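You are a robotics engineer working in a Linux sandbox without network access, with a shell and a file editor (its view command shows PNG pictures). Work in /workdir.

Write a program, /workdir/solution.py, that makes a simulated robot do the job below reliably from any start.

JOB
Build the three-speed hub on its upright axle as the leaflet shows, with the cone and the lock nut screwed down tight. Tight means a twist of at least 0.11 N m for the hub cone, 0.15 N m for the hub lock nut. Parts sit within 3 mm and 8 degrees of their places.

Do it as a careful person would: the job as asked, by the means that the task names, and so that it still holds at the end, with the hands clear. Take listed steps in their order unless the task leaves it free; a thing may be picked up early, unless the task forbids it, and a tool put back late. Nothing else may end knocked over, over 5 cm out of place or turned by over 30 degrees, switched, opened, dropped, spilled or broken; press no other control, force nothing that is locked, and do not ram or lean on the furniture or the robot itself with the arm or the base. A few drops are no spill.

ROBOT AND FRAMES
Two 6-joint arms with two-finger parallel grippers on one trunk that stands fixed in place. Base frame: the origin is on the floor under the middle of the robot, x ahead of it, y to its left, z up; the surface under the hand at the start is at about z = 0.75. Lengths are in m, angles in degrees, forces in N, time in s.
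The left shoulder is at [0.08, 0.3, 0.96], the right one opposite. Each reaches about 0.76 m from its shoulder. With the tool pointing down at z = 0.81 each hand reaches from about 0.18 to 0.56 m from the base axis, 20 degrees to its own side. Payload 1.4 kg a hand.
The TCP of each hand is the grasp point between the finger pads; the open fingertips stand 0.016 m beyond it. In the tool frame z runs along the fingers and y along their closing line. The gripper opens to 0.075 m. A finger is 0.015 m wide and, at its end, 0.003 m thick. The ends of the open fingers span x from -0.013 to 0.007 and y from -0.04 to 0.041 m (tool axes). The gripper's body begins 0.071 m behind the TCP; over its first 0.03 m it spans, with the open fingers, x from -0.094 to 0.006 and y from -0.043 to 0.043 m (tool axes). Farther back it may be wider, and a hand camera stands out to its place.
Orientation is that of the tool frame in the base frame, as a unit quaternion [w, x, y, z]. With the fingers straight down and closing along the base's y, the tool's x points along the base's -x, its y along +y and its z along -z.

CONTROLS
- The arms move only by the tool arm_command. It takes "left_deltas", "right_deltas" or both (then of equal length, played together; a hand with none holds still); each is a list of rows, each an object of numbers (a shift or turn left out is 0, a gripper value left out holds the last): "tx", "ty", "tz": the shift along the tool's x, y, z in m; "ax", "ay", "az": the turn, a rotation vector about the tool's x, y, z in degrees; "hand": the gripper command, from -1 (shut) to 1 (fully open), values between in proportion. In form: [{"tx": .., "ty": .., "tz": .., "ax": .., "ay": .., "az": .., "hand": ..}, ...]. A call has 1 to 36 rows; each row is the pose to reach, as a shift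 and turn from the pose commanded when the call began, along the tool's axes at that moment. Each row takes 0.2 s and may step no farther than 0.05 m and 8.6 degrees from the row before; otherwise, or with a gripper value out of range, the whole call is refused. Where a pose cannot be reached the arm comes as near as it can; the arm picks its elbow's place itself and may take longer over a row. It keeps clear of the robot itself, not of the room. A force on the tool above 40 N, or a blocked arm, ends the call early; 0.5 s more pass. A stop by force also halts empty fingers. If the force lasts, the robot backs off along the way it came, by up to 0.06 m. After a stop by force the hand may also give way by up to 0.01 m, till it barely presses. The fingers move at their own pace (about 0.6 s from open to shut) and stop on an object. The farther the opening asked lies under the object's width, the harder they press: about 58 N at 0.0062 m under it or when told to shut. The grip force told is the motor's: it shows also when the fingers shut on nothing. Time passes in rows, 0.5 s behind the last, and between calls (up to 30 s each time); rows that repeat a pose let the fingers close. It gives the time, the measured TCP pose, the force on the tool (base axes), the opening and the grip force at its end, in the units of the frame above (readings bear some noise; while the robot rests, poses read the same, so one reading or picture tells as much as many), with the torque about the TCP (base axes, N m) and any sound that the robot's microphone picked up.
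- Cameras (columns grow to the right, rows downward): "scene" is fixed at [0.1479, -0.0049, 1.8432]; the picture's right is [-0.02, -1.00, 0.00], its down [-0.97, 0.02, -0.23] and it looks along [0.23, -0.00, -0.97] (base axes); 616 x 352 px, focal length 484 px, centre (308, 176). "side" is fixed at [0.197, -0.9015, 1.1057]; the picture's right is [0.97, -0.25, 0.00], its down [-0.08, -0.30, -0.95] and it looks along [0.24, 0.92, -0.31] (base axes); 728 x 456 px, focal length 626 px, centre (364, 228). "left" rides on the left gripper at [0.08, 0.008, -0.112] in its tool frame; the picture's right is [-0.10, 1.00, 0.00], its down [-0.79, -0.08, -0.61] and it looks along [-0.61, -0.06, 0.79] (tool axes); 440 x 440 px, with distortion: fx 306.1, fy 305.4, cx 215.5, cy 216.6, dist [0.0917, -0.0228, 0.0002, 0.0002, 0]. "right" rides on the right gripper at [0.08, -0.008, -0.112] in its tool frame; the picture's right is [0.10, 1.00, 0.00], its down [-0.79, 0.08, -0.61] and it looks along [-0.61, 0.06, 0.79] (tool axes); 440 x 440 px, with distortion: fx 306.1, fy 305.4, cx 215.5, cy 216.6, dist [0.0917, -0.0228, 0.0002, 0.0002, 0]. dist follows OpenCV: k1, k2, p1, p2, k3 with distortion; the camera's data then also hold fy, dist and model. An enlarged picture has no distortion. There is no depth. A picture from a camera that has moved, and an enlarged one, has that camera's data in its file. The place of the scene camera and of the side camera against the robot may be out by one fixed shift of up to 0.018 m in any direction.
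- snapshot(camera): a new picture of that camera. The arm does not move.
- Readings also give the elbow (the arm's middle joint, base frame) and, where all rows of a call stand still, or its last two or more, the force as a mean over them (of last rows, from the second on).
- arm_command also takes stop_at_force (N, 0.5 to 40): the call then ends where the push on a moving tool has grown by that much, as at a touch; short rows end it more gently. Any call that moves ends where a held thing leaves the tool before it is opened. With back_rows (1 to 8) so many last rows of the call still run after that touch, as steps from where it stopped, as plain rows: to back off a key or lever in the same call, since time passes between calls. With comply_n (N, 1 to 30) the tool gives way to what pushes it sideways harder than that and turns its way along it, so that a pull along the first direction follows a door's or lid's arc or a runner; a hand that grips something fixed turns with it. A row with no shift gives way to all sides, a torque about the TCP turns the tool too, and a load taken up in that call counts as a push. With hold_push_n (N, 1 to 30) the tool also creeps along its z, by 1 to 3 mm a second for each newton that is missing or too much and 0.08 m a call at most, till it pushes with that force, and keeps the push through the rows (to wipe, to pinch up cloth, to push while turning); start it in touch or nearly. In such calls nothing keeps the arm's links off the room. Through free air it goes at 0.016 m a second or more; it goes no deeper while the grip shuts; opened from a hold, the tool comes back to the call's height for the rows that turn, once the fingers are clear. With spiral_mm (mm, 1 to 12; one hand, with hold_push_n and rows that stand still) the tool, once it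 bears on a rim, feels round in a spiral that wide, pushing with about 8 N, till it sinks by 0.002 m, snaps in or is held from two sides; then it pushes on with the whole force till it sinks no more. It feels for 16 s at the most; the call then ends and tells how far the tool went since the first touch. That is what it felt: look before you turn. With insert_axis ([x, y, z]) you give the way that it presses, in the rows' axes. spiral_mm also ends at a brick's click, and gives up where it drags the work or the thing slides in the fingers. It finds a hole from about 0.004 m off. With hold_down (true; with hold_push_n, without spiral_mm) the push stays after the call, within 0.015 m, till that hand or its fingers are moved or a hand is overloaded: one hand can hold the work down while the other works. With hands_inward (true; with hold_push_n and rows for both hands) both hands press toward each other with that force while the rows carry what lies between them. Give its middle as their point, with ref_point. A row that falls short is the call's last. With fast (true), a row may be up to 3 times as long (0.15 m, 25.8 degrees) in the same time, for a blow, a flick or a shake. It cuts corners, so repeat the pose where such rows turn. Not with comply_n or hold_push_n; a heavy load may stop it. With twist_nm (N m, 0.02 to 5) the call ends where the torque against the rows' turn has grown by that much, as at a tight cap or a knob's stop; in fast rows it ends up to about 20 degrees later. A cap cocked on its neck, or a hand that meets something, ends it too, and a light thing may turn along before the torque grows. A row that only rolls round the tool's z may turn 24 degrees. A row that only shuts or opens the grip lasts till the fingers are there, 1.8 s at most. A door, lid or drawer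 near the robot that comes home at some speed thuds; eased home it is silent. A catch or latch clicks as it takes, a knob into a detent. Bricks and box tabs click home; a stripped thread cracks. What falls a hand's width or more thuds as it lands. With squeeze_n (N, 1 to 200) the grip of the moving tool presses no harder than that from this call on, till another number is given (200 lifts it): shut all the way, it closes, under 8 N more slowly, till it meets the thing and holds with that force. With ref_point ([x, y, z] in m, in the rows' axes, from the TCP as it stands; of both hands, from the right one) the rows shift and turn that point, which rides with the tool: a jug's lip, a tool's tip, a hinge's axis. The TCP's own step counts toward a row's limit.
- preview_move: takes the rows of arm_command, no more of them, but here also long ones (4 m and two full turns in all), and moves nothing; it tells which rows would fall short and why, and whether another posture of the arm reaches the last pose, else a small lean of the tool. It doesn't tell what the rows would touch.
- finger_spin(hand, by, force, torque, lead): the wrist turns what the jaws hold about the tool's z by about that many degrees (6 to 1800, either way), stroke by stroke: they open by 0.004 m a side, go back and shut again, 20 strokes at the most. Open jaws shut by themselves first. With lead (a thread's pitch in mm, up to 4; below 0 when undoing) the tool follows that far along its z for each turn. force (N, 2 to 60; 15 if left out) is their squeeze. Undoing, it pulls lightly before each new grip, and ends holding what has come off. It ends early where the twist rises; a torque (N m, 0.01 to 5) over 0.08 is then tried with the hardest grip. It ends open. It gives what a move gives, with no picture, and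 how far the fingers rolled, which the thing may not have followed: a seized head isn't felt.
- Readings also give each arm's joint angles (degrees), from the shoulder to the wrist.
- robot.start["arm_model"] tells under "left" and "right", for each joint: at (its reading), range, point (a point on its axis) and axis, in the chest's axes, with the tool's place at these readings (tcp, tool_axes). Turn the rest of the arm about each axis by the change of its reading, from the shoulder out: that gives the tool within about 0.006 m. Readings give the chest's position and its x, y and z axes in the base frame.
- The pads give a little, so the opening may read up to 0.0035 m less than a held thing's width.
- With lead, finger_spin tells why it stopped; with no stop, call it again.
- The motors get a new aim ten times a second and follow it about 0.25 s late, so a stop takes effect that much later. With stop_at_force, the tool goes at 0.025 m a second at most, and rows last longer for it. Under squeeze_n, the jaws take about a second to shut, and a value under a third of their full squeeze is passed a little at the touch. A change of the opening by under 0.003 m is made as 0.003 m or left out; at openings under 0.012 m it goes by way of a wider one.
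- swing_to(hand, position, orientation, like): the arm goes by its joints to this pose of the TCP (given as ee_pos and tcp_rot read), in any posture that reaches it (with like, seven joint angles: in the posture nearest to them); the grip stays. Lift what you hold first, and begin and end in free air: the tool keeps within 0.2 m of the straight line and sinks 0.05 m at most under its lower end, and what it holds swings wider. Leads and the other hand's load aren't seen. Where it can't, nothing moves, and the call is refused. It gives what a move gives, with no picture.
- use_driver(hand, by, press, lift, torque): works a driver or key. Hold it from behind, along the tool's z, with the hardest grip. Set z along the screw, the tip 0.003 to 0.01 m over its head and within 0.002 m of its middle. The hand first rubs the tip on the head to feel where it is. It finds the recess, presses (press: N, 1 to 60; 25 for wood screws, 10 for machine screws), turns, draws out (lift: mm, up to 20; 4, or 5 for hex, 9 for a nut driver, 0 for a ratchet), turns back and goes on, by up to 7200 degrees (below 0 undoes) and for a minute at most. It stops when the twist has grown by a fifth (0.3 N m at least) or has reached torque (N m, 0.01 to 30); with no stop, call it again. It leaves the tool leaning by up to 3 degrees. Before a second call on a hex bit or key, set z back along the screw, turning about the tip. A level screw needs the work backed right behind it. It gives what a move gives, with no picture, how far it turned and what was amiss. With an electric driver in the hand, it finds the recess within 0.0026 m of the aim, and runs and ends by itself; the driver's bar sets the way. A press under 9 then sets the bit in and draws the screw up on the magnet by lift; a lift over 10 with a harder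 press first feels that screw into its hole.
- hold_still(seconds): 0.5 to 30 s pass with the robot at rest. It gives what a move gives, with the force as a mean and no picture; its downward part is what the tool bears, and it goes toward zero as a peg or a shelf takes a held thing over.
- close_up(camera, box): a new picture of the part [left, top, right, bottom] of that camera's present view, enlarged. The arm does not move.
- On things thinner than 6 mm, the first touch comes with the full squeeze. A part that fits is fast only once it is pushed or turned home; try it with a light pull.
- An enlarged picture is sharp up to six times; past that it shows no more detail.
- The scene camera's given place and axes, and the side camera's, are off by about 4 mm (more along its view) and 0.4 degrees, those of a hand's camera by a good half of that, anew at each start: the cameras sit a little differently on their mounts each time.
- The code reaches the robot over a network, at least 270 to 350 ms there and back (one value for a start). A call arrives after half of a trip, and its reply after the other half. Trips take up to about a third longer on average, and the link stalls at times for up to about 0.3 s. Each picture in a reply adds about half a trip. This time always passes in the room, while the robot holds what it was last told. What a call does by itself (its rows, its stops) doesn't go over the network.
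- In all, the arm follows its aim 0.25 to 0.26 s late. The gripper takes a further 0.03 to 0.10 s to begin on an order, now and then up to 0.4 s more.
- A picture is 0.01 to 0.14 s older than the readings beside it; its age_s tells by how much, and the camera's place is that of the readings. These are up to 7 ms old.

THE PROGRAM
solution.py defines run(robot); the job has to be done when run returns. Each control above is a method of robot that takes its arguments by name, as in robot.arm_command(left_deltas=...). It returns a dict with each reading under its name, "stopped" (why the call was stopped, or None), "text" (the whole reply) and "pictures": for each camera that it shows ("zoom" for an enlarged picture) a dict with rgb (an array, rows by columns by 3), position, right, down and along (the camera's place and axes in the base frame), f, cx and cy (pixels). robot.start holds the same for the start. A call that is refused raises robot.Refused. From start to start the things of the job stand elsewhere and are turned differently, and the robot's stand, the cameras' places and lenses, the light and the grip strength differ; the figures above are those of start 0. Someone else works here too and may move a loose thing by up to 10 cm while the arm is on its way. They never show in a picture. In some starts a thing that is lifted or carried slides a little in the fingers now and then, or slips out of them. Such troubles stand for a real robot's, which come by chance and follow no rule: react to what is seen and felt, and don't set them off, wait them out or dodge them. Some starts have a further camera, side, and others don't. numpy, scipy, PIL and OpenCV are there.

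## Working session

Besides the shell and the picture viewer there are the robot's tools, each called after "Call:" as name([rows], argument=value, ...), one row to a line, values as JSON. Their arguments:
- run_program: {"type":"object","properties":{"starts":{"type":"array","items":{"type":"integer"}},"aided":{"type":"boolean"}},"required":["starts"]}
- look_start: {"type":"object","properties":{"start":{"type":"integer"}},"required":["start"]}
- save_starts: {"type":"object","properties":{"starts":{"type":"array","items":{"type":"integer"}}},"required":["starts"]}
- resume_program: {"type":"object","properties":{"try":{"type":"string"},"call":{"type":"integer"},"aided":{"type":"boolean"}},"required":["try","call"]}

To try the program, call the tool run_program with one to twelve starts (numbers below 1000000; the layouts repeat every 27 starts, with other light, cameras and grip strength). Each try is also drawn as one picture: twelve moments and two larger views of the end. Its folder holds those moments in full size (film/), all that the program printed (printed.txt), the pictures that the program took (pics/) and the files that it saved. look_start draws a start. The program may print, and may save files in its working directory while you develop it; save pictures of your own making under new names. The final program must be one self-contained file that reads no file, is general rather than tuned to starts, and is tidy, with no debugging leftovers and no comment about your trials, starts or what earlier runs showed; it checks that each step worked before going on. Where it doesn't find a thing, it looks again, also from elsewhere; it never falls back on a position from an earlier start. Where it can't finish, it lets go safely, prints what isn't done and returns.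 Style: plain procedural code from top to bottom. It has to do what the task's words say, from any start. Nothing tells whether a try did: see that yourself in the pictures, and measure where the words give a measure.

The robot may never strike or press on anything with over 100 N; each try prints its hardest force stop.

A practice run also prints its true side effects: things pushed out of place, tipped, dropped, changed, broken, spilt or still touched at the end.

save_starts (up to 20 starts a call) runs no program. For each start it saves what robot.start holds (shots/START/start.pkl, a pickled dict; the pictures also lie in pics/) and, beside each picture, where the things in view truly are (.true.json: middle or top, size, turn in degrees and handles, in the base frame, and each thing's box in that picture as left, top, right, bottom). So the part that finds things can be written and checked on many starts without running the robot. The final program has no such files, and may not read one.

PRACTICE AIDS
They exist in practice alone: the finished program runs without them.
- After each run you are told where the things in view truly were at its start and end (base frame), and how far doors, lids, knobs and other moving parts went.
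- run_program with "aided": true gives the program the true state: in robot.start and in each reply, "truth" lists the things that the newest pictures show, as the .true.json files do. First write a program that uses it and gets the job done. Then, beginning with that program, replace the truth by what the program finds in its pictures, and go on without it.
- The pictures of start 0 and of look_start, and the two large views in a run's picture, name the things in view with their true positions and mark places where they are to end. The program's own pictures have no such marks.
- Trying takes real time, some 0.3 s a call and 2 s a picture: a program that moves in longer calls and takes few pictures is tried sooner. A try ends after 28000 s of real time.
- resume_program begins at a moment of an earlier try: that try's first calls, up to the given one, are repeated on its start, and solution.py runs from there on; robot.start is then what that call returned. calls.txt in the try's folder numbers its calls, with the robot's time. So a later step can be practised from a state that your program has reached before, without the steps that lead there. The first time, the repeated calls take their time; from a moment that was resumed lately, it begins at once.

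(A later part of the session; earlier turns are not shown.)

```bash
cd /workdir && cat src/i_handle.py
```

```text
# ---------------------------------------------------------------- taking a part and letting it go

def screens_near(job, point, *without):
    """The things round a point that may hide it, as (shape, pose); the stand comes last."""
    without += tuple(arm.held for arm in job.arms)
    things = [(part.kind.shape, part.pose) for part in job.parts if all(part is not other for other in without)]
    return [(shape, T) for shape, T in things if np.linalg.norm(T[:2, 3] - point[:2]) < 130] + [(STAND + AXLE, job.stand)]


def look_at_part(job, arm, part, reach):
    """Measures a lying part afresh with the arm's camera."""
    kind = part.kind
    middle = apply(part.pose, (kind.middle, 0, kind.height / 2))
    view = close_up(arm, middle, np.hypot(2 * kind.radius, kind.height) + 2 * reach + 8)
    spread, screens = (reach, reach, 1, 0.3, 0.3, 5 if kind.period else 0.01), screens_near(job, middle, part)
    seen, found = locate([view], kind.shape, part.pose, spread, reach, screens)
    if reach > 5 and kind.period >= 60:
        turned, better = fit_lying(view, kind, seen, 2, screens)
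        if better > max(found + 0.03, 0.5):
            seen, found = turned, better
    note("look", arm, view, kind, seen, found, difference(seen, part.pose))
    if found < 0.42:
        raise Lost(part, "is not where it lay")
    part.pose = pose(seen[:3, 3], (0, 0, heading(seen[:, 0])))


def look_in_hand(job, arm):
    """Measures how the held part sits in the fingers."""
    kind = arm.held.kind
    view = close_up(arm, apply(tool_now(arm) @ arm.grip, (kind.middle, 0, kind.height / 2)), np.hypot(2 * kind.radius, kind.height) + 18)
    spread = np.array([2, 2, 2, 4, 4, 4 if kind.period else 0.01])
    seen, found = locate([view], kind.shape, view.tool @ arm.grip, spread, 5)
    note("hand", arm, view, kind, seen, found, difference(seen, view.tool @ arm.grip))
    if found < 0.35:
        raise Trouble(f"the {kind.name} does not sit right in the fingers")
    arm.grip = inverse(view.tool) @ seen


def steer(arm, goal, within, tries=3):
    """Brings the tool to a pose nearby, aiming past it as far as the joints' friction and the load ask."""
    for _ in range(tries):
        error = difference(goal, tool_now(arm))
        note("+", error[:3].round(1))
        turned = np.abs(error[3:]).max() > 0.6
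        if np.hypot(*error[:2]) < within and abs(error[2]) < 1 and not turned:
            break
        if not move(arm, nudged(arm.aim, error * np.repeat((1, turned), 3)), step=4, settle=0):
            raise Trouble(f"the {arm.side} hand met something")
    note("steer", np.round(difference(goal, tool_now(arm)), 1))


def take(job, part, way):
    """Picks a part up from the table."""
    arm, kind = way.arm, part.kind
    hold, width = hold_of(kind, way.grip, way.pitch), width_of(kind, way.grip)
    job.tried.append((arm.side, way.pitch))
    above = kind.height - kind.band[0] + 12
    make_room(job, arm, raised(part.pose @ hold, above))
    set_fingers(arm, width + 2 * way.gap, squeeze_n=200)
    travel(job, arm, raised(part.pose @ hold, above))
    planned = heading(part.pose[:, 0])
    look_at_part(job, arm, part, 15)
    turn = heading(part.pose[:, 0]) - planned
    if kind.period >= 60 and abs(wrap(turn, kind.period)) > 15:
        raise Trouble(f"the {kind.name} lies otherwise than thought")
    if kind.period:
        part.pose = part.pose @ spin(wrap(turn, kind.period) - turn)
    steer(arm, raised(part.pose @ hold, above - 5), 1.5, 2)
    if not move(arm, raised(arm.aim, 6 - above), step=7, settle=0):
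        raise Trouble(f"the fingers met something on their way to the {kind.name}")
    for _ in range(3):
        steer(arm, part.pose @ hold, 0.9)
        look_at_part(job, arm, part, 3)
        if (np.abs(difference(part.pose @ hold, tool_now(arm))[:3]) < 1.3).all():
            break
    set_fingers(arm, 0)
    note("width", arm.width, arm.reply[arm.side + "_grasp_force"])
    if not -4.5 < arm.width - width < 2.5:
        raise Lost(part, "was missed by the fingers")
    arm.held, arm.grip, arm.bias = part, inverse(tool_now(arm)) @ part.pose, np.eye(4)
    arm.grip[1, 3] = inverse(hold)[1, 3]
    if not move(arm, raised(arm.aim, 24), step=8, settle=1):
        raise Trouble(f"the {kind.name} did not come up")
    look_in_hand(job, arm)


def held_pose(arm):
    return arm.bias @ tool_now(arm) @ arm.grip


def held_height(arm):
    return held_pose(arm)[2, 3] - TABLE


def ease(arm):
    """Takes back what the tool is aimed below its place, so that it does not spring down when it comes free."""
    pressed = tool_now(arm)[2, 3] - arm.aim[2, 3]
    if pressed > 4:
        move(arm, raised(arm.aim, pressed - 2), settle=0)


def let_go(arm):
    """Opens the fingers a little and lifts them off the part."""
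    ease(arm)
    part = arm.held
    part.pose, arm.held = held_pose(arm), None
    set_fingers(arm, arm.width + 1 + 2 * FINGER_GAP)
    move(arm, raised(tool_now(arm), part.kind.height - part.kind.band[0] + 12), step=8, settle=0)


def lower(arm, height, step, guided=0.0):
    """Lowers the held part to a height, kept on its line for the first guided millimetres. Tells whether it got there."""
    line = held_pose(arm)
    slack = 12.0 - max(0, tool_now(arm)[2, 3] - arm.aim[2, 3])
    while (left := held_height(arm) - height) > 0.7 and slack > 0:
        off = (line - held_pose(arm))[:3, 3]
        down = np.clip(left, 2, step)
        if not move(arm, nudged(arm.aim, np.r_[0.7 * off[:2] * (off[2] < guided), -down, 0, 0, 0]), step=6, settle=0):
            return False
        slack = min(12.0, slack - down + left - (held_height(arm) - height))
        note("+", np.r_[-(line - held_pose(arm))[:2, 3], held_height(arm), arm.reply[arm.side + "_force"][2]].round(1))
    note("lower", height)
    return left <= 0.7


def wiggle(arm, radius, twist=0.0):
    """Draws the aim once round a small circle, twisting to and fro, so that a part that bears on a rim finds its way in."""
    middle, angles = arm.aim, np.arange(0, 450, 45)
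    sizes = np.minimum(np.minimum(np.arange(1, 11), np.arange(10, 0, -1)) / 2, 1)
    follow(arm, [nudged(middle, size * np.r_[radius * toward(angle), 0, 0, twist * np.sin(np.radians(2 * angle))])
                 for angle, size in zip(angles, sizes)] + [middle])
    note("wiggle", radius, held_height(arm), arm.reply[arm.side + "_force"])


def work_down(arm, height, step, guided=0.0, near=0.0):
    """Lowers the held part to a height, or to within near of it, wiggling it where it catches. Tells whether it got there."""
    wiggles = 0
    while not lower(arm, height, step, guided) and held_height(arm) > height + near:
        caught = held_height(arm)
        while held_height(arm) > caught - 1.5:
            if wiggles == 4:
                return False
            wiggles += 1
            wiggle(arm, 1.5 + 1.5 * wiggles, 1.5 * wiggles if arm.held.kind in (PLATE, GEAR_RING, PLANET, CARRIER, CLUTCH) else 0)
        guided = 0
    return True


def put_down(job, arm, at):
    """Sets the held part down on the table."""
    part = arm.held
    make_room(job, arm, raised(at, 25) @ inverse(arm.grip))
    travel(job, arm, raised(at, 25) @ inverse(arm.grip))
    arm.bias = np.eye(4)
    lower(arm, -3, 7)
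    if held_height(arm) > 6:
        raise Trouble(f"the {part.kind.name} does not get down to the table")
    let_go(arm)
    part.pose = pose((*part.pose[:2, 3], TABLE), (0, 0, heading(part.pose[:, 0])))
    look_at_part(job, arm, part, 6)


# ---------------------------------------------------------------- lining a part up, with the other hand's camera watching

def find_post(job, arm):
    """The pose from which the arm watches the axle without being in the way."""
    target, points = apply(job.stand, (0, 0, 100)), np.r_[job.fixed_points, apply(job.stand, SHELL.studs)]
    options = [(abs(turn) / 12 + abs(pitch - 32) / 10 + abs(distance - 400) / 35, bearing(arm, target) + turn, pitch, distance)
               for turn in range(-30, 31, 6) for pitch in (26, 32, 38, 44) for distance in (350, 375, 400, 430)]
    for _, yaw, pitch, distance in sorted(options):
        T = viewpoint(arm, target, yaw, pitch, distance, np.tan(np.radians(52.5 - pitch - 34)))
        if reaches(arm, T, 5) and clearance(job, T, gripper_solids(WIDEST), points) > 15:
            return T
    raise Trouble(f"the {arm.side} arm has no place to watch from")


def make_room(job, arm, goal):
    """Parks the other arm unless it stands at its post and this arm's goal is well away from there."""
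    other = other_arm(job, arm)
    if not at_post(other) or arm.outward * (goal[1, 3] - other.aim[1, 3]) < 200:
        park(job, other)


def at_post(arm):
    return arm.post is not None and np.abs(difference(arm.aim, arm.post)).max() < 1


def watch(job, arm):
    """Takes the arm to its post and ties its camera to the stand."""
    if at_post(arm) and arm.opening == WIDEST:
        return
    travel(job, arm, arm.post, settle=1)
    set_fingers(arm, WIDEST)
    view, worker = close_up(arm, apply(job.stand, (0, 0, 60)), 220), other_arm(job, arm)
    screens = screens_near(job, job.stand[:3, 3])[:-1] + [(gripper_solids(worker.width, 0.8), tool_now(worker))]
    seen, found = locate([view], STAND + AXLE, job.stand, (2, 2, 2, 0.2, 0.2, 0.2), 4, screens, (1.5, 0.7, 0.4))
    note("anchor", arm, view, SimpleNamespace(shape=STAND + AXLE, name="stand"), seen, found, difference(seen, job.stand))
    arm.bias = job.stand @ inverse(seen) if found > 0.4 else np.eye(4)


def set_pose(job, part, T):
    """Gives a part of the hub a new pose; what sits on its pins goes along."""
    for other in job.parts:
        if other.fitted and other.base is part:
            set_pose(job, other, T @ inverse(part.pose) @ other.pose)
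    part.pose = T


def measure(job, arm, base=None):
    """Sees the held part and what it goes onto (the axle, or the part base) with both cameras. Returns its pose."""
    watcher, kind = other_arm(job, arm), arm.held.kind
    focus = apply(tool_now(arm) @ arm.grip, (kind.middle, 0, kind.height / 2 - 6))
    field = max(2 * kind.radius + 18, kind.height + 32, 0 if base is None else 56)
    own, other = close_up(arm, focus, field), close_up(watcher, focus, field + 20)
    screens = screens_near(job, focus, base)[:-1]

    def unpack(x):
        tool = pose(x[6:9]) @ arm.bias @ own.tool
        return tool, nudged(tool @ arm.grip, x[:6]), job.stand if base is None else nudged(base.pose, x[12:])

    def layout(x):
        tool, held, target = unpack(x)
        entries = []
        for view, eye in ((own, tool @ arm.mount), (other, pose(x[9:12]) @ watcher.bias @ other.eye)):
            back = inverse(eye)
            shapes = [(kind.shape, back @ held), (AXLE, back @ job.stand)] + ([] if base is None else [(base.kind.shape, back @ target)])
            covers = [(shape, back @ T) for shape, T in screens] + [view.hand] + ([] if view is own else [(own.hand[0], back @ tool)])
            entries += [(view, shape, T, covers + shapes[:k] + shapes[k + 1:]) for k, (shape, T) in enumerate(shapes)]
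        return entries

    spread = np.r_[0.6, 0.6, 0.6, 1.5, 1.5, 1.5 if kind.period else 0.01, 1, 1, 1, 0.4, 0.4, 0.4, [] if base is None else (0.5, 0.5, 0.3, 0.3, 0.3, 2)]
    x, _, found = fit_edges(layout, spread)
    tool, held, target = unpack(x)
    note("measure", layout(x), x, np.array(found))
    if found[0] < 0.3:
        raise Trouble(f"the {kind.name} is not seen in the fingers")
    arm.bias, arm.grip = tool @ inverse(own.tool), inverse(tool) @ held
    if base is not None:
        set_pose(job, base, target)
    return held


def line_up(job, arm, height, tolerance):
    """Brings the held part upright over its seat, its underside at a height."""
    part = arm.held
    base = part.base if height < AXLE_TIP else None
    for tries in range(9):
        held = measure(job, arm, base)
        seat = job.stand if part.base is None else part.base.pose @ part.seat
        goal = pose((*seat[:2, 3], TABLE + height), (0, 0, heading((seat if part.kind in (PLATE, PAWL) else held)[:, 0])))
        error = difference(goal, held)
        note("line up", error)
        if np.hypot(*error[:2]) < tolerance * (1 + tries / 8) and abs(error[2]) < max(2, tolerance) and np.abs(error[3:]).max() < 1.2 * (1 + tries / 8):
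            return
        steer(arm, inverse(arm.bias) @ nudged(held_pose(arm), error) @ inverse(arm.grip), tolerance * 0.7)
    raise Trouble(f"the {part.kind.name} can't be lined up")


def deepest(job, arm):
    """How low the held part can be brought before the hand meets the axle or the hub."""
    kind, height = arm.held.kind, held_height(arm)
    points, solids = obstacles(job, arm), gripper_solids(kind.width + FINGER_GAP)
    tool = raised(arm.bias @ tool_now(arm), -height)
    least = min(2.0, clearance(job, raised(tool, height), solids, points) - 0.5)
    while height > SEATS[kind.name] and clearance(job, raised(tool, height - 1), solids, points) > least:
        height -= 1
    return max(height, SEATS[kind.name] + 4 * (kind is SMALL_CAGE))


def bring_home(job, arm):
    """Takes the held part from over the axle or its pin down to its seat, or as near to it as the hand can go."""
    kind = arm.held.kind
    for gate, tolerance in GATES[kind.name]:
        if held_height(arm) < gate - 3:
            continue
        if held_height(arm) > gate + 20:
            work_down(arm, gate + 7, 35, near=3)
        for _ in range(4):
            line_up(job, arm, gate + 3.5, tolerance)
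            if work_down(arm, max(gate - 5, deepest(job, arm)), 3, 4):
                break
            move(arm, raised(tool_now(arm), 9), step=6, settle=0)
        else:
            raise Trouble(f"the {kind.name} does not go on")
    if kind in (CONE, NUT):
        lower(arm, SEATS[kind.name], 7)
    else:
        work_down(arm, deepest(job, arm), 10, near=2)


def look_at_hub(job, arm, part, rise=2.0, twist=5.0):
    """Measures a part on the hub against the axle, searching within rise and twist. Returns the share of its edges found."""
    kind, other = part.kind, other_arm(job, arm)
    focus = apply(part.pose, (kind.middle, 0, kind.height / 2 + 8))
    view = close_up(arm, focus, max(2 * kind.radius, kind.height + 2 * rise) + 40)
    screens = screens_near(job, focus, part)[:-1] + [(gripper_solids(other.width, 0.8), tool_now(other))]
    spread = np.r_[0.4, 0.4, 2, 1, 1, 4 if kind.period else 0.01, np.full(3, 0.4 if at_post(arm) else 1.5)]
    bias = arm.bias if at_post(arm) else np.eye(4)
    seat = job.stand if part.base is None else part.base.pose @ part.seat
    upright = pose((*seat[:2, 3], part.pose[2, 3]), (0, 0, heading(part.pose[:, 0])))

    def layout(x, start):
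        back = inverse(pose(x[6:]) @ bias @ view.eye)
        shapes = [(kind.shape, back @ nudged(start, x[:6])), (AXLE, back @ job.stand)]
        covers = [(shape, back @ T) for shape, T in screens] + [view.hand]
        return [(view, shape, T, covers + [shapes[1 - k]]) for k, (shape, T) in enumerate(shapes)]

    twist = min(twist, kind.period / 2)
    starts = [raised(upright, z) @ spin(turn) for z in np.arange(-(rise // 1.5), rise // 1.5 + 1) * 1.5
              for turn in np.arange(-(twist // 5), twist // 5 + 1) * 5]
    starts = sorted(starts, key=lambda start: -edge_score(*layout(np.zeros(9), start)[0]))[:2]
    fits = [(start, *fit_edges(lambda x: layout(x, start), spread)) for start in starts]
    start, x, _, found = max(fits, key=lambda fit: fit[3][0])
    note("hub", layout(x, start), kind.name, np.r_[difference(nudged(start, x[:6]), job.stand)[:3], lean_of(nudged(start, x[:6])), heading(nudged(start, x[:6])[:, 0])], x[6:], np.array(found))
    if found[0] > 0.35:
        arm.bias = bias if at_post(arm) else pose(x[6:])
        set_pose(job, part, nudged(start, x[:6]))
    return found[0]


# ---------------------------------------------------------------- turning things about the axle

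def grip_pose(arm, part, yaw, pitch):
    return inverse(arm.bias) @ pose(part.pose[:3, 3]) @ hold_of(part.kind, yaw, pitch)


def swing(arm, part, pitch, first, last, lead=0.0, **options):
    """Swings the hand about the axle from one heading to another, sinking by lead for each turn clockwise."""
    offset = arm.aim[:3, 3] - grip_pose(arm, part, first, pitch)[:3, 3]
    yaws = np.linspace(first, last, int(np.ceil(abs(last - first) / 7.5)) + 1)[1:]
    return follow(arm, [pose(offset * (0, 0, 1) + UP * lead * (yaw - first) / 360) @ grip_pose(arm, part, yaw, pitch) for yaw in yaws], **options)


def straddle(job, way, part, yaw):
    """Brings the open fingers down on both sides of a part that sits on the axle."""
    arm, kind = way.arm, part.kind
    park(job, other_arm(job, arm))
    set_fingers(arm, kind.width + 2 * (SWING_GAP if part.base is None or kind is PLATE else FINGER_GAP))
    arm.bias = np.eye(4)
    above = min(kind.height - kind.band[0] + 8, 14)
    travel(job, arm, raised(grip_pose(arm, part, yaw, way.pitch), above))
    look_at_hub(job, arm, part)
    steer(arm, raised(grip_pose(arm, part, yaw, way.pitch), above - 4), 1.5, 2)
    move(arm, raised(arm.aim, 5 - above), step=5, settle=0)


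def stroke(job, way, part, first, last, squeeze, lead=0.0, **options):
    """Grips a part on the axle, turns it, and lets it go. Returns the turn, and whether a growing twist ended it."""
    arm, kind = way.arm, part.kind
    steer(arm, grip_pose(arm, part, first, way.pitch), 1.5)
    set_fingers(arm, 0, squeeze_n=squeeze)
    note("grip", arm.width, arm.reply[arm.side + "_grasp_force"], arm.reply[arm.side + "_ft_torque"])
    if not -4.5 < arm.width - kind.width < 3.5:
        raise Trouble(f"the fingers missed the {kind.name}")
    start = yaw_of(tool_now(arm))
    swing(arm, part, way.pitch, first, last, lead, **options)
    turned, stopped = wrap(yaw_of(tool_now(arm)) - start), "torque grew" in (arm.reply["stopped"] or "")
    note("stroke", turned, arm.reply[arm.side + "_ft_torque"], arm.reply[arm.side + "_force"], arm.width, difference(tool_now(arm), arm.aim), arm.reply["stopped"])
    set_fingers(arm, kind.width + 2 * SWING_GAP)
    set_pose(job, part, raised(part.pose, lead * turned / 360) @ spin(turned))
    return turned, stopped


def leave_hub(job, arm):
    move(arm, raised(arm.aim, 16), step=8, settle=0)
    park(job, arm)


def turn_on_axle(job, part, angle):
    """Turns the carrier or the pawl plate by its rim."""
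    way, goal = choose_swing(job, part), heading(part.pose[:, 0]) + angle
    at = None
    for _ in range(8):
        left = wrap(goal - heading(part.pose[:, 0]))
        if abs(left) < 5:
            break
        middle, half = (way.low + way.high) / 2, np.clip(left, way.low - way.high, way.high - way.low) / 2
        if at is None:
            straddle(job, way, part, middle - half)
        else:
            swing(way.arm, part, way.pitch, at, middle - half)
        stroke(job, way, part, middle - half, middle + half, 15)
        at = middle + half
        look_at_hub(job, way.arm, part, 0, 10)
    leave_hub(job, way.arm)


def screw_down(job, part):
    """Screws the cone or the nut down, stroke by stroke, until it sits on its seat and twice withstands the twist."""
    way, kind = choose_swing(job, part), part.kind
    note("swing", way.arm.side, way.pitch, way.low, way.high)
    at, tight = None, 0
    for _ in range(int(10 * 360 / min(way.high - way.low - 30, 120)) + 4):
        first = way.high - ((way.high - heading(part.pose[:, 0])) % 60 if kind is NUT else 0)
        if at is None:
            straddle(job, way, part, first)
        else:
            swing(way.arm, part, way.pitch, at, first)
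        turned, stopped = stroke(job, way, part, first, max(way.low, first - 40) if tight else way.low, 32, LEAD, twist_nm=TWISTS[kind.name])
        at = first + turned
        look_at_hub(job, way.arm, part, 1.5, 30)
        tight = tight + 1 if stopped and (not tight or turned > -25) else 0
        if tight == 2:
            break
    leave_hub(job, way.arm)
    if tight < 2:
        raise Trouble(f"the {kind.name} does not come tight")
```

```bash
cd /workdir && cat src/c_vision.py src/f_survey.py
```

```text
# ---------------------------------------------------------------- pictures

NARROWING = (1.0, 0.5, 0.25, 0.12)


def make_view(picture):
    """A picture without distortion, with its lens, its stated pose and its colour gradients."""
    rgb, f, centre = picture["rgb"], picture["f"], np.array([picture["cx"], picture["cy"]]) - 0.5
    if "dist" in picture:
        lens = np.array([[f, 0, centre[0]], [0, picture["fy"], centre[1]], [0, 0, 1]])
        plain = np.array([[f, 0, centre[0]], [0, f, centre[1]], [0, 0, 1]])
        maps = cv2.initUndistortRectifyMap(lens, np.asarray(picture["dist"], float), None, plain, rgb.shape[1::-1], cv2.CV_32FC1)
        rgb = cv2.remap(rgb, *maps, cv2.INTER_LINEAR, borderMode=cv2.BORDER_REPLICATE)
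    stated = np.eye(4)
    stated[:3, :3] = Rotation.from_matrix(np.c_[picture["right"], picture["down"], picture["along"]]).as_matrix()
    stated[:3, 3] = np.asarray(picture["position"]) * 1000
    tone = np.log(cv2.GaussianBlur(rgb.astype(np.float32), (0, 0), 0.9) + 20)
    grey = tone.mean(2, keepdims=True)
    tone = grey + 2.0 * (tone - grey)
    slopes = [cv2.Sobel(tone, cv2.CV_32F, *d, ksize=3) / 8 for d in ((1, 0), (0, 1))]
    tensor = np.dstack([(slopes[0] * slopes[0]).mean(2), (slopes[0] * slopes[1]).mean(2), (slopes[1] * slopes[1]).mean(2)])
    return SimpleNamespace(rgb=rgb, f=f, centre=centre, stated=stated, tensor=tensor)


def to_pixels(view, points):
    """Pixels of points given in the camera's frame."""
    return points[..., :2] / np.maximum(points[..., 2:], 1.0) * view.f + view.centre


def to_rays(view, pixels):
    flat = (np.asarray(pixels, float) - view.centre) / view.f
    return np.concatenate([flat, np.ones(flat.shape[:-1] + (1,))], -1)


def sample(image, pixels):
    pixels = pixels.astype(np.float32)
    return cv2.remap(image, pixels[..., 0], pixels[..., 1], cv2.INTER_LINEAR, borderValue=0)


def edge_strength(view, pixels, normals):
    """0 to 1: how clearly an edge runs across the normals at the pixels (points by samples)."""
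    xx, xy, yy = np.moveaxis(sample(view.tensor, pixels), -1, 0)
    nx, ny = normals[:, :1].astype(np.float32), normals[:, 1:].astype(np.float32)
    across = xx * nx * nx + 2 * xy * nx * ny + yy * ny * ny
    return np.sqrt(np.maximum(across - 3 * (xx + yy - across), 0))


def covered(screen, points, eye):
    """Which points are out of sight behind a screen: a shape, or a tuple of convex solids."""
    if isinstance(screen, tuple):
        return np.any([behind(solid, points, eye) for solid in screen], 0)
    return hidden(screen, points, eye)


def visible_edges(view, shape, T, screens=(), gap=3.0):
    """Edge points of a shape at pose T (camera frame) that are in the picture and behind none of the screens."""
    eye = inverse(T)[:3, 3]
    depth = max(apply(T, (0, 0, (shape[0]["low"] + shape[-1]["high"]) / 2))[2], 50)
    points, directions = edge_points(shape, eye, gap * depth / view.f)
    pixels = to_pixels(view, apply(T, points))
    keep = ((pixels > 3) & (pixels < np.array(view.rgb.shape[1::-1]) - 4)).all(1)
    points, directions = points[keep], directions[keep]
    for screen, S in ((shape, T),) + tuple(screens):
        keep = ~covered(screen, apply(inverse(S) @ T, points), inverse(S)[:3, 3])
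        points, directions = points[keep], directions[keep]
    return points, directions


def trace(view, T, points, directions):
    """Pixels and unit normals of edge points."""
    pixels = to_pixels(view, apply(T, points))
    along = unit(to_pixels(view, apply(T, points + 0.01 * directions)) - pixels)
    return pixels, np.c_[-along[:, 1], along[:, 0]]


def best_shift(view, pixels, normals, reach):
    """The shift in the picture, within reach pixels, that lays the edge points best on edges."""
    keep = np.linspace(0, len(pixels) - 1, min(len(pixels), 300)).astype(int)
    step = max(1.0, reach / 24)
    grid = np.arange(-reach, reach + step / 2, step)
    shifts = np.stack(np.meshgrid(grid, grid), -1).reshape(-1, 2)
    soft = SimpleNamespace(tensor=cv2.GaussianBlur(view.tensor, (0, 0), 0.6 * step))
    strength = edge_strength(soft, pixels[keep, None] + shifts, normals[keep])
    score = (strength / (strength + 0.02)).mean(0) * (1 - 0.1 * (shifts ** 2).sum(1) / reach ** 2)
    return shifts[score.argmax()], score.max()


def edge_score(view, shape, T, screens=()):
    """0 to 1: how well a shape at pose T (camera frame) lies near edges."""
    points, directions = visible_edges(view, shape, T, screens, 6)
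    if len(points) < 5:
        return 0.0
    return edge_offsets(view, *trace(view, T, points, directions), max(1.0, 0.6 * view.f / T[2, 3]))[1].mean()


def edge_offsets(view, pixels, normals, width):
    """For each point: how far along its normal the edges within about width pixels lie, and how clear they are."""
    along = np.arange(-np.ceil(2.5 * width) - 1, np.ceil(2.5 * width) + 1.1, 0.5)
    strength = edge_strength(view, pixels[:, None] + along[:, None] * normals[:, None], normals)
    left, mid, right = strength[:, :-2], strength[:, 1:-1], strength[:, 2:]
    peak = (mid > left) & (mid >= right)
    place = along[1:-1] + 0.25 * (right - left) / np.maximum(2 * mid - left - right, 1e-6) * peak
    weight = peak * mid ** 2 / (mid ** 2 + 0.02 ** 2) * np.exp(-0.5 * (place / width) ** 2)
    total = weight.sum(1) + 1e-9
    return (weight * place).sum(1) / total, np.minimum(total, 1)


def fit_edges(layout, spread, start=None, widths=NARROWING):
    """Fits parameters so that shapes lie on the edges of pictures.

    layout(x) lists (view, shape, pose in the camera's frame, screens); spread is how far each parameter may be
    from zero; widths are the millimetres within which edges count, stage by stage.
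    Returns the parameters, their covariance, and for each entry the share of its edges that was found.
    """
    spread = np.asarray(spread, float)
    x = np.zeros(len(spread)) if start is None else np.array(start, float)
    for stage, window in enumerate(widths):
        if stage < 2:
            edges = [visible_edges(*entry) for entry in layout(x)]
        for _ in range(4):
            entries = layout(x)
            moved = [layout(x + step) for step in np.eye(len(x)) * 1e-3]
            information, pull, found = np.diag(spread ** -2.0), -x / spread ** 2, []
            for k, ((view, _, T, _), (points, directions)) in enumerate(zip(entries, edges)):
                if len(points) < 5:
                    found.append(0.0)
                    continue
                pixels, normals = trace(view, T, points, directions)
                width = max(1.0, window * view.f / apply(T, points.mean(0))[2])
                offsets, weight = edge_offsets(view, pixels, normals, width)
                slope = np.array([((to_pixels(view, apply(other[k][2], points)) - pixels) * normals).sum(1) for other in moved]) * 1e3
                found.append(weight.mean())
                weight = weight * 0.5 / width ** 2
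                information += (slope * weight) @ slope.T
                pull += (slope * weight) @ offsets
            x = x + np.linalg.solve(information, pull)
    return x, np.linalg.inv(information), found



def locate(views, shape, guess, spread, reach=0.0, screens=(), widths=NARROWING, bare=False):
    """Fits a shape's pose in the room to views from one camera. Returns the pose and the share of its edges found.

    spread is how far the guess may be out (three shifts, three turns), reach how many millimetres to search round it.
    screens are other things, as (shape, pose in the room); unless bare, the camera's own gripper hides things too.
    """
    seen = [(view, inverse(view.eye)) for view in views]
    covers = [[(other, back @ T) for other, T in screens] + ([] if bare else [view.hand]) for view, back in seen]
    spread, start = np.asarray(spread, float), np.zeros(6)
    if reach:
        view, back = seen[0]
        points, directions = visible_edges(view, shape, back @ guess, covers[0])
        if len(points) < 10:
            return guess, 0.0
        middle = apply(guess, points.mean(0))
        shift = best_shift(view, *trace(view, back @ guess, points, directions), reach * view.f / apply(back, middle)[2])[0]
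        slope = (to_pixels(view, apply(back, middle + np.diag(spread[:3]))) - to_pixels(view, apply(back, middle))).T
        start[:3] = spread[:3] * np.linalg.lstsq(slope, shift, rcond=None)[0]
    x, _, found = fit_edges(lambda x: [(view, shape, back @ nudged(guess, x), cover) for (view, back), cover in zip(seen, covers)],
                            spread, start, widths)
    return nudged(guess, x), float(np.mean(found))


def tints(view, blur=1.0):
    """For each pixel: log red over green, log green over blue, and log green."""
    tone = np.log(cv2.GaussianBlur(view.rgb.astype(np.float32), (0, 0), blur) + 6)
    return np.dstack([tone[..., 0] - tone[..., 1], tone[..., 1] - tone[..., 2], tone[..., 1]])


def on_level(view, pixels, height):
    """Where the rays through pixels meet a level plane."""
    rays = to_rays(view, pixels) @ view.eye[:3, :3].T
    return view.eye[:3, 3] + rays * (height - view.eye[2, 3]) / np.minimum(rays[..., 2:], -1e-3)
# ---------------------------------------------------------------- learning the arms' errors from the fingers and the stand

def grey_of(view):
    """The tint that a grey thing has in this camera, taken from the gripper's body in a whole picture."""
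    return np.median(tints(view)[400:430, 150:280, :2].reshape(-1, 2), 0)


def find_fingers(arm):
    """Measures where the camera truly sits against the open fingers."""
    rims, frame = finger_rims(arm.width)
    views = [snapshot(arm)]
    views += [close_up(arm, apply(views[0].tool, (6, sign * (arm.width / 2 + 4), 2)), 50, views[0].eye) for sign in (1, -1)]
    for view in views:
        view.eye = arm.stated_mount
    spread = (3, 3, 3, 0.05, 0.05, 0.05)
    rough = locate(views[:1], rims, frame, spread, reach=5, widths=(1, 0.5), bare=True)[0]
    fine, found = locate(views[1:], rims, rough, spread, widths=(0.7, 0.35, 0.17, 0.1), bare=True)
    return frame @ inverse(fine) @ arm.stated_mount, found


def spot_stand(view, grey):
    """The middle of the stand's blue foot, roughly, or None."""
    tint = tints(view)[..., :2] - grey
    blue = cv2.morphologyEx(((tint[..., 0] < -0.13) & (tint[..., 1] < -0.13)).astype(np.uint8), cv2.MORPH_CLOSE, np.ones((9, 9)))
    count, labels, stats, _ = cv2.connectedComponentsWithStats(blue)
    for k in 1 + np.argsort(-stats[1:count, cv2.CC_STAT_AREA])[:3]:
        points = on_level(view, np.argwhere(labels == k)[:, ::-1], TABLE + 5)
        low, high = np.percentile(points[:, :2], (1, 99), axis=0)
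        if (high - low > (50, 70)).all() and (high - low < 170).all():
            return pose((*(low + high) / 2, TABLE))
    return None


def fit_flaws(job):
    """Fits both arms' flaws and the stand's place to all sightings of the stand."""
    spread = np.r_[30, 30, 1, FLAW_SPREAD, FLAW_SPREAD]

    def unpack(x):
        return pose((*job.stand[:2, 3] + x[:2], TABLE), (0, 0, x[2])), dict(zip(("right", "left"), x[3:].reshape(2, -1) + USUAL_FLAWS))

    def misfit(x):
        stand, flaws = unpack(x)
        errors = [difference(inverse(flawed_pose(arm, joints, flaws[arm.side]) @ arm.mount) @ stand, seen)
                  for arm, joints, seen in job.sightings]
        return np.r_[np.ravel(np.array(errors) / (0.7, 0.7, 0.7, 0.15, 0.15, 0.15)), x / spread]

    result = least_squares(misfit, np.zeros(len(spread)), x_scale=spread, max_nfev=4)
    job.stand, flaws = unpack(result.x)
    job.fixed_points = apply(job.stand, studs(STAND + AXLE))
    for arm in job.arms:
        arm.flaws = flaws[arm.side]
        arm.aim = true_pose(arm, arm.command)


def sight_stand(job, arm, reach):
    """Looks at the stand and notes where the camera sees it."""
    view = snapshot(arm)
    guess = spot_stand(view, arm.grey) if reach > 20 else job.stand
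    if guess is None:
        return False
    spread = (reach, reach, reach, 3, 3, 3)
    rough, found = max((locate([view], STAND + AXLE, guess @ spin(turn), spread, reach, widths=(6, 3, 1.5, 1)) for turn in ((-3, 0, 3) if reach > 8 else (0,))),
                       key=lambda fit: fit[1])
    near = close_up(arm, apply(rough, (0, 0, 45)), 210, view.eye)
    fine, found = locate([near], STAND + AXLE, rough, spread, widths=(1.5, 0.7, 0.4))
    if found < 0.5:
        return False
    job.stand = pose((*fine[:2, 3], TABLE)) if job.stand is None else job.stand
    job.sightings.append((arm, solve_joints(arm, near.read)[0], inverse(near.eye) @ fine))
    return True


def calibrate(job):
    for arm in job.arms:
        arm.grey = grey_of(make_view(arm.robot.start["pictures"][arm.side]))
        arm.aim = pose((0, 0, 50)) @ arm.aim
        regain_command(arm)
        park(job, arm)
    for arm in job.arms:
        fits = [find_fingers(arm)]
        for heading_off, pitch in ((32, 20), (45, 20), (20, 25), (32, 8), (32, 35)):
            place = arm.points[0] * (1, 1, 0) + 290 * toward(-arm.outward * heading_off) + (0, 0, 990)
            travel(job, arm, tool_pose(place, -arm.outward * heading_off, pitch))
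            fits.append(find_fingers(arm))
            arm.mount = max(fits, key=lambda fit: fit[1])[0]
            if sight_stand(job, arm, 25):
                break
        else:
            raise Trouble("the stand is nowhere to be seen")
        fit_flaws(job)
        target = apply(job.stand, (0, 0, 30))
        for turn, pitch, distance in ((-30, 20, 300), (-40, 45, 300), (0, 42, 290), (35, 42, 300), (30, 20, 280), (0, 10, 330)):
            yaw = bearing(arm, target) + turn
            poses = (viewpoint(arm, target, yaw, pitch + more, distance, -0.4) for more in range(0, 30, 5))
            goal = next((T for T in poses if reaches(arm, T) and plan_route(job, arm, arm.aim, T)), None)
            if goal is not None:
                travel(job, arm, goal)
                if sight_stand(job, arm, 12):
                    fit_flaws(job)
        park(job, arm)
```

```bash
cd /workdir && cat src/g_search.py; cat sm.sh lg.sh st.py t41.py
```

```text
# ---------------------------------------------------------------- telling parts from the wood

WOOD = np.array([0.20, 0.32], np.float32)
# For each colour: its tint against the wood, and the least and the most that it stands out.
COLOURS = {"brass": ((0.08, 0.6), 0, 2), "grey": ((-0.2, -0.3), 0, 0.7), "blue": ((-0.34, -0.68), 0.55, 2),
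           "green": ((-0.9, 0.1), 0.4, 3), "red": ((0.66, -0.2), 0.3, 3)}
KINDS = list({kind.name: kind for kind in ORDER}.values())


def against_wood(view):
    """Each pixel's tint less that of the wood round it, and how far apart the two are."""
    tint = (tints(view)[..., :2] - view.arm.grey).astype(np.float32)
    coarse = cv2.resize(tint, (55, 55), interpolation=cv2.INTER_AREA)
    wood = np.broadcast_to(WOOD, coarse.shape)
    for blur, within in ((25, 0.18), (8, 0.12), (5, 0.1)):
        like = (np.linalg.norm((coarse - wood) * (1.5, 1), axis=2, keepdims=True) < within).astype(np.float32)
        wood = (cv2.GaussianBlur(coarse * like, (0, 0), blur) + 0.01 * wood) / (cv2.GaussianBlur(like, (0, 0), blur)[..., None] + 0.01)
    tint = tint - cv2.resize(wood, tint.shape[1::-1])
    return tint, np.linalg.norm(tint * (1.5, 1), axis=2)


def silhouette(view, shape, T, shrink=1):
    """The pixels that a shape or a tuple of convex solids covers at pose T (camera frame)."""
    mask = np.zeros((view.rgb.shape[0] // shrink, view.rgb.shape[1] // shrink), np.uint8)

    def pixels(points):
        return (((to_pixels(view, apply(T, points)) + 0.5) / shrink - 0.5).clip(-3000, 3000) * 8).round().astype(np.int32)

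    for piece in shape:
        if isinstance(shape, tuple):
            cv2.fillConvexPoly(mask, cv2.convexHull(pixels(piece.corners)), 1, shift=3)
        else:
            for z in np.linspace(piece["low"], piece["high"], 2 + int((piece["high"] - piece["low"]) / 1.5)):
                cv2.fillPoly(mask, [pixels(np.c_[loop, np.full(len(loop), z)]) for loop in piece["loops"]], 1, shift=3)
    return mask


def grown(mask, radius):
    return cv2.dilate(mask.astype(np.uint8), cv2.getStructuringElement(cv2.MORPH_ELLIPSE, (2 * int(radius) + 1,) * 2))


def colour_map(tint, apart, colour):
    """For each pixel: 1 if it has a part's colour, 0 if it is wood, a little for any other colour."""
    middle, least, most = COLOURS[colour]
    alike = (tint @ unit(np.array(middle)) > 0.8 * np.linalg.norm(tint, axis=2)) & (apart > least) & (apart < most)
    return np.clip((apart - 0.08) / 0.1, 0, 1) * np.where(alike, 1.0, 0.25)


def known_pixels(job, view, margin):
    """The pixels that show the gripper, the stand, the leaflet or a part already found, widened by margin millimetres."""
    back, size = inverse(view.eye), np.array(view.rgb.shape[1::-1])
    mask = silhouette(view, gripper_solids(view.arm.width, 2.5)[:-1], inverse(view.arm.mount))
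    for shape, T in [(STAND + AXLE, job.stand), (job.leaflet, np.eye(4))] + [(part.kind.shape, part.pose) for part in job.parts]:
        depth = max((back @ T)[2, 3], 200) if isinstance(shape, list) else 400
        if isinstance(shape, tuple) or (np.abs(to_pixels(view, (back @ T)[:3, 3]) - size / 2) < size / 2 + 170 * view.f / depth).all():
            mask |= grown(silhouette(view, shape, back @ T), 1 + margin * view.f / depth)
    return mask > 0


def slide(view, kind, at, maps):
    """Slides a kind's silhouette over the picture. Returns how well it fills a patch of its colour, and the pose there."""
    like, odd, free = maps
    T = inverse(view.eye) @ at
    inside = silhouette(view, kind.shape, T, 4)
    ring = grown(inside, 2 + view.f / T[2, 3]) - grown(inside, 1)
    if not inside.any():
        return 0.0, at
    x, y, w, h = cv2.boundingRect(ring | inside)

    def total(image, mask):
        return cv2.filter2D(image, -1, mask[y:y + h, x:x + w].astype(np.float32), borderType=cv2.BORDER_CONSTANT)

    seen = total(free, inside)
    fill = total(like * free, inside) / np.maximum(seen, 0.75 * inside.sum()) - total(odd * free, ring) / np.maximum(total(free, ring), 1)
    row, column = np.unravel_index(fill.argmax(), fill.shape)
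    shift = 4 * np.array([column - x - w // 2, row - y - h // 2])
    return fill.max(), pose(on_level(view, to_pixels(view, T[:3, 3]) + shift, TABLE) - at[:3, 3]) @ at


def fit_lying(view, kind, at, reach, screens):
    """Fits a part that lies near a pose, whichever way it is turned. Returns its pose and the share of its edges found."""
    spread = (reach, reach, 1, 0.3, 0.3, 5 if kind.period else 0.01)
    fits = [locate([view], kind.shape, at, spread, reach, screens)]
    if kind.period:
        back, middle = inverse(view.eye), pose((kind.middle, 0, 0))
        turned = [fits[0][0] @ middle @ spin(turn) @ inverse(middle) for turn in np.arange(7.5, kind.period - 3, 7.5)]
        turned.sort(key=lambda T: -edge_score(view, kind.shape, back @ T))
        fits += [locate([view], kind.shape, T, spread, 2, screens) for T in turned[:1 + int(kind.period // 120)]]
    T, found = max(fits, key=lambda fit: fit[1])
    return pose(T[:3, 3], (0, 0, heading(T[:, 0]))), found


def identify(job, view):
    """The best match between a kind of part and something unknown in an enlarged picture, as a part with its score."""
    tint, apart = against_wood(view)
    free, odd = (cv2.resize(image.astype(np.float32), None, fx=0.25, fy=0.25, interpolation=cv2.INTER_AREA)
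                 for image in (~known_pixels(job, view, 1.5), apart > 0.16))
    likes = {colour: cv2.resize(colour_map(tint, apart, colour).astype(np.float32), free.shape[::-1], interpolation=cv2.INTER_AREA)
             for colour in COLOURS}
    guesses = []
    for kind in KINDS:
        middle = on_level(view, np.array(view.rgb.shape[1::-1]) / 2, TABLE + kind.height / 2) * (1, 1, 0) + UP * TABLE
        poses = [pose(middle, (0, 0, yaw)) @ pose((-kind.middle, 0, 0)) for yaw in (range(0, kind.period, 15) if kind in (PAWL, CLUTCH) else [0])]
        guesses.append((*max((slide(view, kind, T, (likes[kind.colour], odd, free)) for T in poses), key=lambda guess: guess[0]), kind))
    parts = []
    for fill, at, kind in sorted(guesses, key=lambda guess: -guess[0])[:4]:
        if fill > 0.2:
            T, found = fit_lying(view, kind, at, 3, screens_near(job, at[:3, 3]))
            T[2, 3] = TABLE
            parts.append(SimpleNamespace(kind=kind, pose=T, score=found * (0.5 + 0.5 * fill), fitted=False, done=False, base=None, seat=None))
    note("identify", view, sorted(parts, key=lambda part: -part.score))
    return max(parts, key=lambda part: part.score, default=None)


# ---------------------------------------------------------------- searching the table

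CELL = 5
CELLS = np.stack(np.meshgrid(np.arange(170, 900, CELL), np.arange(-660, 661, CELL), [TABLE], indexing="ij"), -1)[:, :, 0]
LEAFLET = np.r_[box((-3, 250), (-220, 220), (0,)), box((110, 150), (-220, 220), (270,))]


def within_table(job, points):
    return ((points[..., :2] > job.table[0]) & (points[..., :2] < job.table[1])).all(-1)


def map_room(job, wood, looked):
    """Takes the table's edges from where wood was seen, and the leaflet from the wide patch behind the stand without any."""
    solid = cv2.morphologyEx(wood.astype(np.uint8), cv2.MORPH_OPEN, np.ones((5, 5)))
    xs, ys = CELLS[solid.sum(1) > 12, 0, 0], CELLS[0, solid.sum(0) > 12, 1]
    if len(xs) and len(ys):
        job.table = np.array([(xs.min(), ys.min()), (xs.max(), ys.max())])
        left, back = max(ys.max(), 400), max(xs.max(), 760)
        job.walls = TRUNK + (convex(box((-400, 2000), (left, 2000), (0, 2000))), convex(box((back, 2000), (-2000, 2000), (0, 2000))))
    offsets = np.stack(np.meshgrid(*[np.arange(-250, 251, CELL)] * 2, indexing="ij"), -1)
    behind_stand, best = (CELLS[..., 0] > job.stand[0, 3] + 70) & (np.abs(CELLS[..., 1] - job.stand[1, 3]) < 250), 1.35
    for yaw in range(-20, 21, 2):
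        depth, side = offsets @ toward(yaw)[:2], np.abs(offsets @ toward(yaw + 90)[:2])
        inside = (depth > 0) & (depth < 80) & (side < 210)
        around = (depth > -30) & (depth < 80) & (side < 240) & ~inside
        score = behind_stand * sum(cv2.filter2D(image.astype(np.float32), -1, np.float32(mask / mask.sum()), borderType=cv2.BORDER_CONSTANT)
                                   for image, mask in ((looked & ~wood, inside), (wood, around)))
        if score.max() > best:
            best, foot = score.max(), pose(CELLS.reshape(-1, 3)[score.argmax()], (0, 0, yaw))
            job.leaflet = (convex(apply(foot, LEAFLET)),)


def wood_cells(view, apart, gripper):
    """The cells of the table that a picture shows as bare wood, and those that it shows at all."""
    local = apply(inverse(view.eye), CELLS)
    pixels, near = to_pixels(view, local), (local[..., 2] > 50) & (np.linalg.norm(local, axis=2) < 700)
    plain = (apart < 0.11) & (np.linalg.norm((tints(view)[..., :2] - view.arm.grey - WOOD) * (1.5, 1), axis=2) < 0.22)
    plain &= grown(cv2.erode(np.uint8(apart > 0.16), np.ones((2, 2))), 3) == 0
    return (near & (sample(np.float32(image & ~gripper), pixels) > 0.9) for image in (plain, np.ones_like(plain)))


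def odd_patches(job, view, apart, gripper):
    """The places and widths of patches on the table that are neither wood nor anything known, the largest first."""
    rows, columns = np.indices(apart.shape)
    odd = (apart > 0.16) & ~known_pixels(job, view, 5) & within_table(job, on_level(view, np.dstack([columns, rows]), TABLE))
    odd = cv2.morphologyEx(cv2.morphologyEx(odd.astype(np.uint8), cv2.MORPH_OPEN, np.ones((2, 2))), cv2.MORPH_CLOSE, np.ones((5, 5)))
    count, labels, stats, _ = cv2.connectedComponentsWithStats(odd)
    cut = grown(gripper, 2) > 0
    cut[:3] = cut[:, :3] = cut[:, -3:] = True
    patches = []
    for k in 1 + np.argsort(-stats[1:count, cv2.CC_STAT_AREA]):
        place = on_level(view, stats[k, :2] + stats[k, 2:4] / 2, TABLE + 8)
        scale = apply(inverse(view.eye), place)[2] / view.f
        area, width = stats[k, cv2.CC_STAT_AREA] * scale ** 2, stats[k, 2:4].max() * scale
        if area > max(45, 0.1 * width ** 2) and width < 190 and np.linalg.norm(place - view.eye[:3, 3]) < 580 and not cut[labels == k].any():
            patches.append((place, width))
    return patches


def middle_of(part):
    return apply(part.pose, (part.kind.middle, 0, 0))


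def name_patch(job, arm, place, width):
    """Enlarges a patch and notes the parts in it. Tells whether there were any."""
    view, count = close_up(arm, place, 1.3 * width + 25), len(job.parts)
    while (part := identify(job, view)) is not None and part.score > 0.44:
        rivals = [other for other in job.parts if not other.fitted
                  and np.linalg.norm((middle_of(other) - middle_of(part))[:2]) < 0.7 * (other.kind.radius + part.kind.radius)]
        if any(other.score >= part.score for other in rivals):
            break
        job.parts = [other for other in job.parts if all(other is not rival for rival in rivals)] + [part]
        note("FOUND", part.kind.name, middle_of(part)[:2], heading(part.pose[:, 0]), part.score)
    return len(job.parts) > count


def lookouts(arm):
    """Poses high above the table from which the arm can look over it."""
    poses = [tool_pose(arm.points[0] * (1, 1, 0) + reach * toward(yaw) + (0, 0, 1000), yaw, pitch) for reach in range(170, 471, 60)
             for yaw in arm.outward * np.arange(-75, 61, 15) for pitch in (-12, 0, 12, 24)]
    return [T for T in poses if 170 < T[0, 3] < 530 and arm.outward * T[1, 3] > 0 and reaches(arm, T, 5)]


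def in_sight(arm, T, cells, screens):
    """Which cells the camera sees from near by and past the shut fingers and the screens, with the tool at T."""
    eye = T @ arm.mount
    local = apply(inverse(eye), cells)
    across, down = np.abs(local[:, 0]) / np.maximum(local[:, 2], 1), local[:, 1] / np.maximum(local[:, 2], 1)
    seen = (np.linalg.norm(local, axis=1) < 530) & (across < 0.62) & (down > -0.62) & (down < np.minimum(0.3, 1.3 * across - 0.24))
    seen[seen] = ~covered(screens, cells[seen], eye[:3, 3])
    return seen


def tall_things(job):
    solids = [apply(job.stand, prism(10, 0, AXLE_TIP)), apply(job.stand, box((-22, 22), (-26, 26), (0, 20)))]
    solids += [apply(part.pose, prism(part.kind.radius, 0, part.kind.height)) for part in job.parts if part.pose[2, 3] + part.kind.height > TABLE + 20]
    return tuple(convex(corners) for corners in solids) + job.leaflet


def taken_cells(job):
    """The cells under and close round the stand, the leaflet and the parts already found."""
    taken = (np.abs(apply(inverse(job.stand), CELLS)[..., :2]) < (42, 62)).all(2)
    for solid in job.leaflet:
        taken |= distance_to(solid, CELLS.reshape(-1, 3) + 5 * UP).reshape(taken.shape) < 8
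    for part in job.parts:
        taken |= np.linalg.norm((CELLS - middle_of(part))[..., :2], axis=2) < part.kind.radius + 7
    return taken


def go_to_lookout(job, weights, least):
    """Moves the arm that can see most of the weighted cells for the shortest way. Returns it, or None if none sees enough."""
    cells, weights, screens = CELLS[weights > 0], weights[weights > 0], tall_things(job)
    stride, options = 1 + len(cells) // 1200, []
    for arm in job.arms:
        other = other_arm(job, arm)
        for T in arm.lookouts:
            gain = stride * weights[::stride] @ in_sight(arm, T, cells[::stride], screens)
            way = np.linalg.norm(difference(T, arm.aim) * (1, 1, 1, 4, 4, 4))
            if gain > least and way > 50:
                options.append((gain / (600 + way + np.linalg.norm(difference(parking_pose(other), other.aim)[:3])), arm, T))
    for _, arm, T in sorted(options, key=lambda option: -option[0]):
        if clearance(job, T, gripper_solids(0), job.fixed_points) > 15:
            make_room(job, arm, T)
            if arm.opening:
                set_fingers(arm, 0, squeeze_n=200)
            if plan_route(job, arm, arm.aim, T):
                travel(job, arm, T)
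                return arm
    return None


def missing(job):
    return [kind for kind in KINDS if sum(part.kind is kind for part in job.parts) < sum(other is kind for other in ORDER)]


def search(job, near=None, mapping=False):
    """Looks over the table, or the part of it near a point, for parts not yet found; with mapping, also for its edges."""
    area = (np.abs(CELLS[..., 1] - job.stand[1, 3]) < 500) & (CELLS[..., 0] < 770)
    area &= True if near is None else np.linalg.norm(CELLS[..., :2] - near[:2], axis=2) < 135
    wood, looked, tries, puzzles = np.zeros_like(area), np.zeros_like(area), np.zeros(area.shape), []
    for _ in range(30 if near is None else 6):
        unknown = area & ~wood & ~taken_cells(job) & (within_table(job, CELLS) | (mapping & ~looked))
        unknown = cv2.morphologyEx(unknown.astype(np.uint8), cv2.MORPH_OPEN, np.ones((2, 2))) > 0
        if not missing(job):
            unknown &= mapping & ~looked
        arm = go_to_lookout(job, unknown * 0.3 ** tries, 2 if missing(job) else 400)
        if arm is None:
            break
        view = snapshot(arm)
        apart, gripper = against_wood(view)[1], silhouette(view, gripper_solids(arm.width, 2.5)[:-1], inverse(arm.mount)) > 0
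        bare, shown = wood_cells(view, apart, gripper)
        wood, looked = wood | bare, looked | shown
        tries += in_sight(arm, arm.aim, CELLS.reshape(-1, 3), tall_things(job)).reshape(area.shape)
        if mapping:
            map_room(job, wood, looked)
        note("scan", job, view, wood, looked, unknown)
        done = []
        while missing(job):
            patches = [(place, width) for place, width in odd_patches(job, view, apart, gripper)
                       if sum(np.linalg.norm(place - other) < 15 for other in puzzles + 2 * done) < 2]
            if not patches:
                break
            done.append(patches[0][0])
            if not name_patch(job, arm, *patches[0]):
                puzzles.append(patches[0][0])
#!/bin/bash
# summary of a run
for d in /workdir/runs/$1_start*; do echo "== ${d##*/} $(grep -c CHECKPOINT $d/log.txt)cp $(grep STAND $d/log.txt|cut -c7-22) wig $(grep -c wiggle $d/log.txt) $(tail -1 $d/log.txt)"
awk '/CHECKPOINT/{cp=$2} /^[0-9]+ /{n=$1} /MISSING \[\] 18/{next} /torque grew/{next} /Trouble|RELAY|HUNG|FAILED|MISSING|Error|\[call|ASIDE/{print "  cp" cp " c" n " " $0}' $d/log.txt | cut -c1-${2:-130} | awk '{k=$0; sub(/^ *cp[0-9]* c[0-9]* /,"",k); if(k==p){r++} else {if(r)print "     x" r; r=0; print}; p=k} END{if(r)print "     x" r}' | head -${3:-14}; done
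#!/bin/bash
grep -E "${2:-WAY|RELAY|hub|wiggle|TROUBLE|call |calls|Error|Trouble|stroke|swing}" /workdir/runs/$1/log.txt | cut -c1-${3:-170}
import re,sys,glob,collections,numpy as np
S=collections.defaultdict(lambda: collections.defaultdict(list))
for f in glob.glob(f'runs/{sys.argv[1]}_start*/log.txt'):
    kind=None; gate=0; n=0
    for l in open(f):
        m=re.match(r'\d+ \d+ WAY (.*?) (left|right)',l)
        if m: kind=m[1]; gate=0; n=0; S[kind]['ways'].append(1)
        if not kind: continue
        if ' measure ' in l:
            v=[float(q) for q in l.rsplit('[',1)[1].strip(']\n').split()]; h=len(v)//2
            S[kind][f'g{gate}'].append((v[0],max(v[1:h]),v[h],max(v[h+1:]))); n+=1
        if ' lower ' in l and n: S[kind][f'n{gate}'].append(n); n=0; gate=1
        if ' wiggle ' in l: S[kind]['wig'].append(float(l.split()[4]))
        if re.match(r'\d+ \d+ hub ',l) and kind in l: S[kind]['hub'].append(float(l.rsplit('[',1)[1].split()[0]))
for k,d in S.items():
    print(k[:12].ljust(12),len(d['ways']),*['| n%.1f/%d '%(np.mean(d[f'n{g}']),max(d[f'n{g}']))+' '.join('%.2f'%q for q in np.percentile(d[f'g{g}'],5,axis=0)) for g in (0,1) if d[f'n{g}']],'hub%.2f'%np.percentile(d['hub'] or [0],5),'wig',sorted(round(w) for w in d['wig']))
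exec(open('solution.py').read())
import builtins,sys,glob; print=builtins.print
class R: pass
def dry(path,verbose=False):
  job=restore(R(),path); job.tried=[]; out=[]; T0=time.time()
  for kind in ORDER:
    t=time.time(); parts=sorted(lying(job,kind),key=lambda p:-p.score); b={}; way=None
    for gap in (4,2.5,1.5):
        ways=[(w,p) for p in parts if (w:=choose_way(job,p,p.pose,b,gap))]
        if ways: way,part=min(ways,key=lambda o:o[0].cost); break
        for part in parts:
            if r:=choose_relay(job,part,b,gap):
                out.append(f'R:{kind.name}:{r.arm.side[0]}{r.pitch}'+('' if gap==4 else f' GAP{gap}')); part.pose=r.at; way=choose_way(job,part,part.pose,b); break
        if way: break
    if not way: out.append('NONE '+kind.name); job.parts=[p for p in job.parts if not parts or p is not parts[0]]; continue
    if way.gap<4: out.append(f'GAP{way.gap} '+kind.name)
    if verbose: print(kind.name[:9],way.arm.side[0],way.pitch,way.grip,round(way.yaw),round(way.cost,1),round(time.time()-t,1),end=' | ')
    base,seats=free_pins(job,kind)
    if base is not None:
        turn,seat=base_turn(job,kind,way.yaw,way.grip)
        if abs(turn)>6: set_pose(job,base,base.pose@spin(turn)); sw=choose_swing(job,base)
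        part.base,part.seat=base,seat; part.pose=base.pose@seat
    else: part.pose=over_seat(job,kind,way.yaw,way.grip,SEATS[kind.name])
    part.fitted=True
    if kind.name in TWISTS: sw=choose_swing(job,part); out.append('%s%d:%d'%(sw.arm.side[0],sw.pitch,sw.high-sw.low))
  print(path.split('/')[1],round(time.time()-T0),*out,sep=' | ',flush=True)
if __name__=='__main__':
  for path in sys.argv[1:]: dry(path)
```

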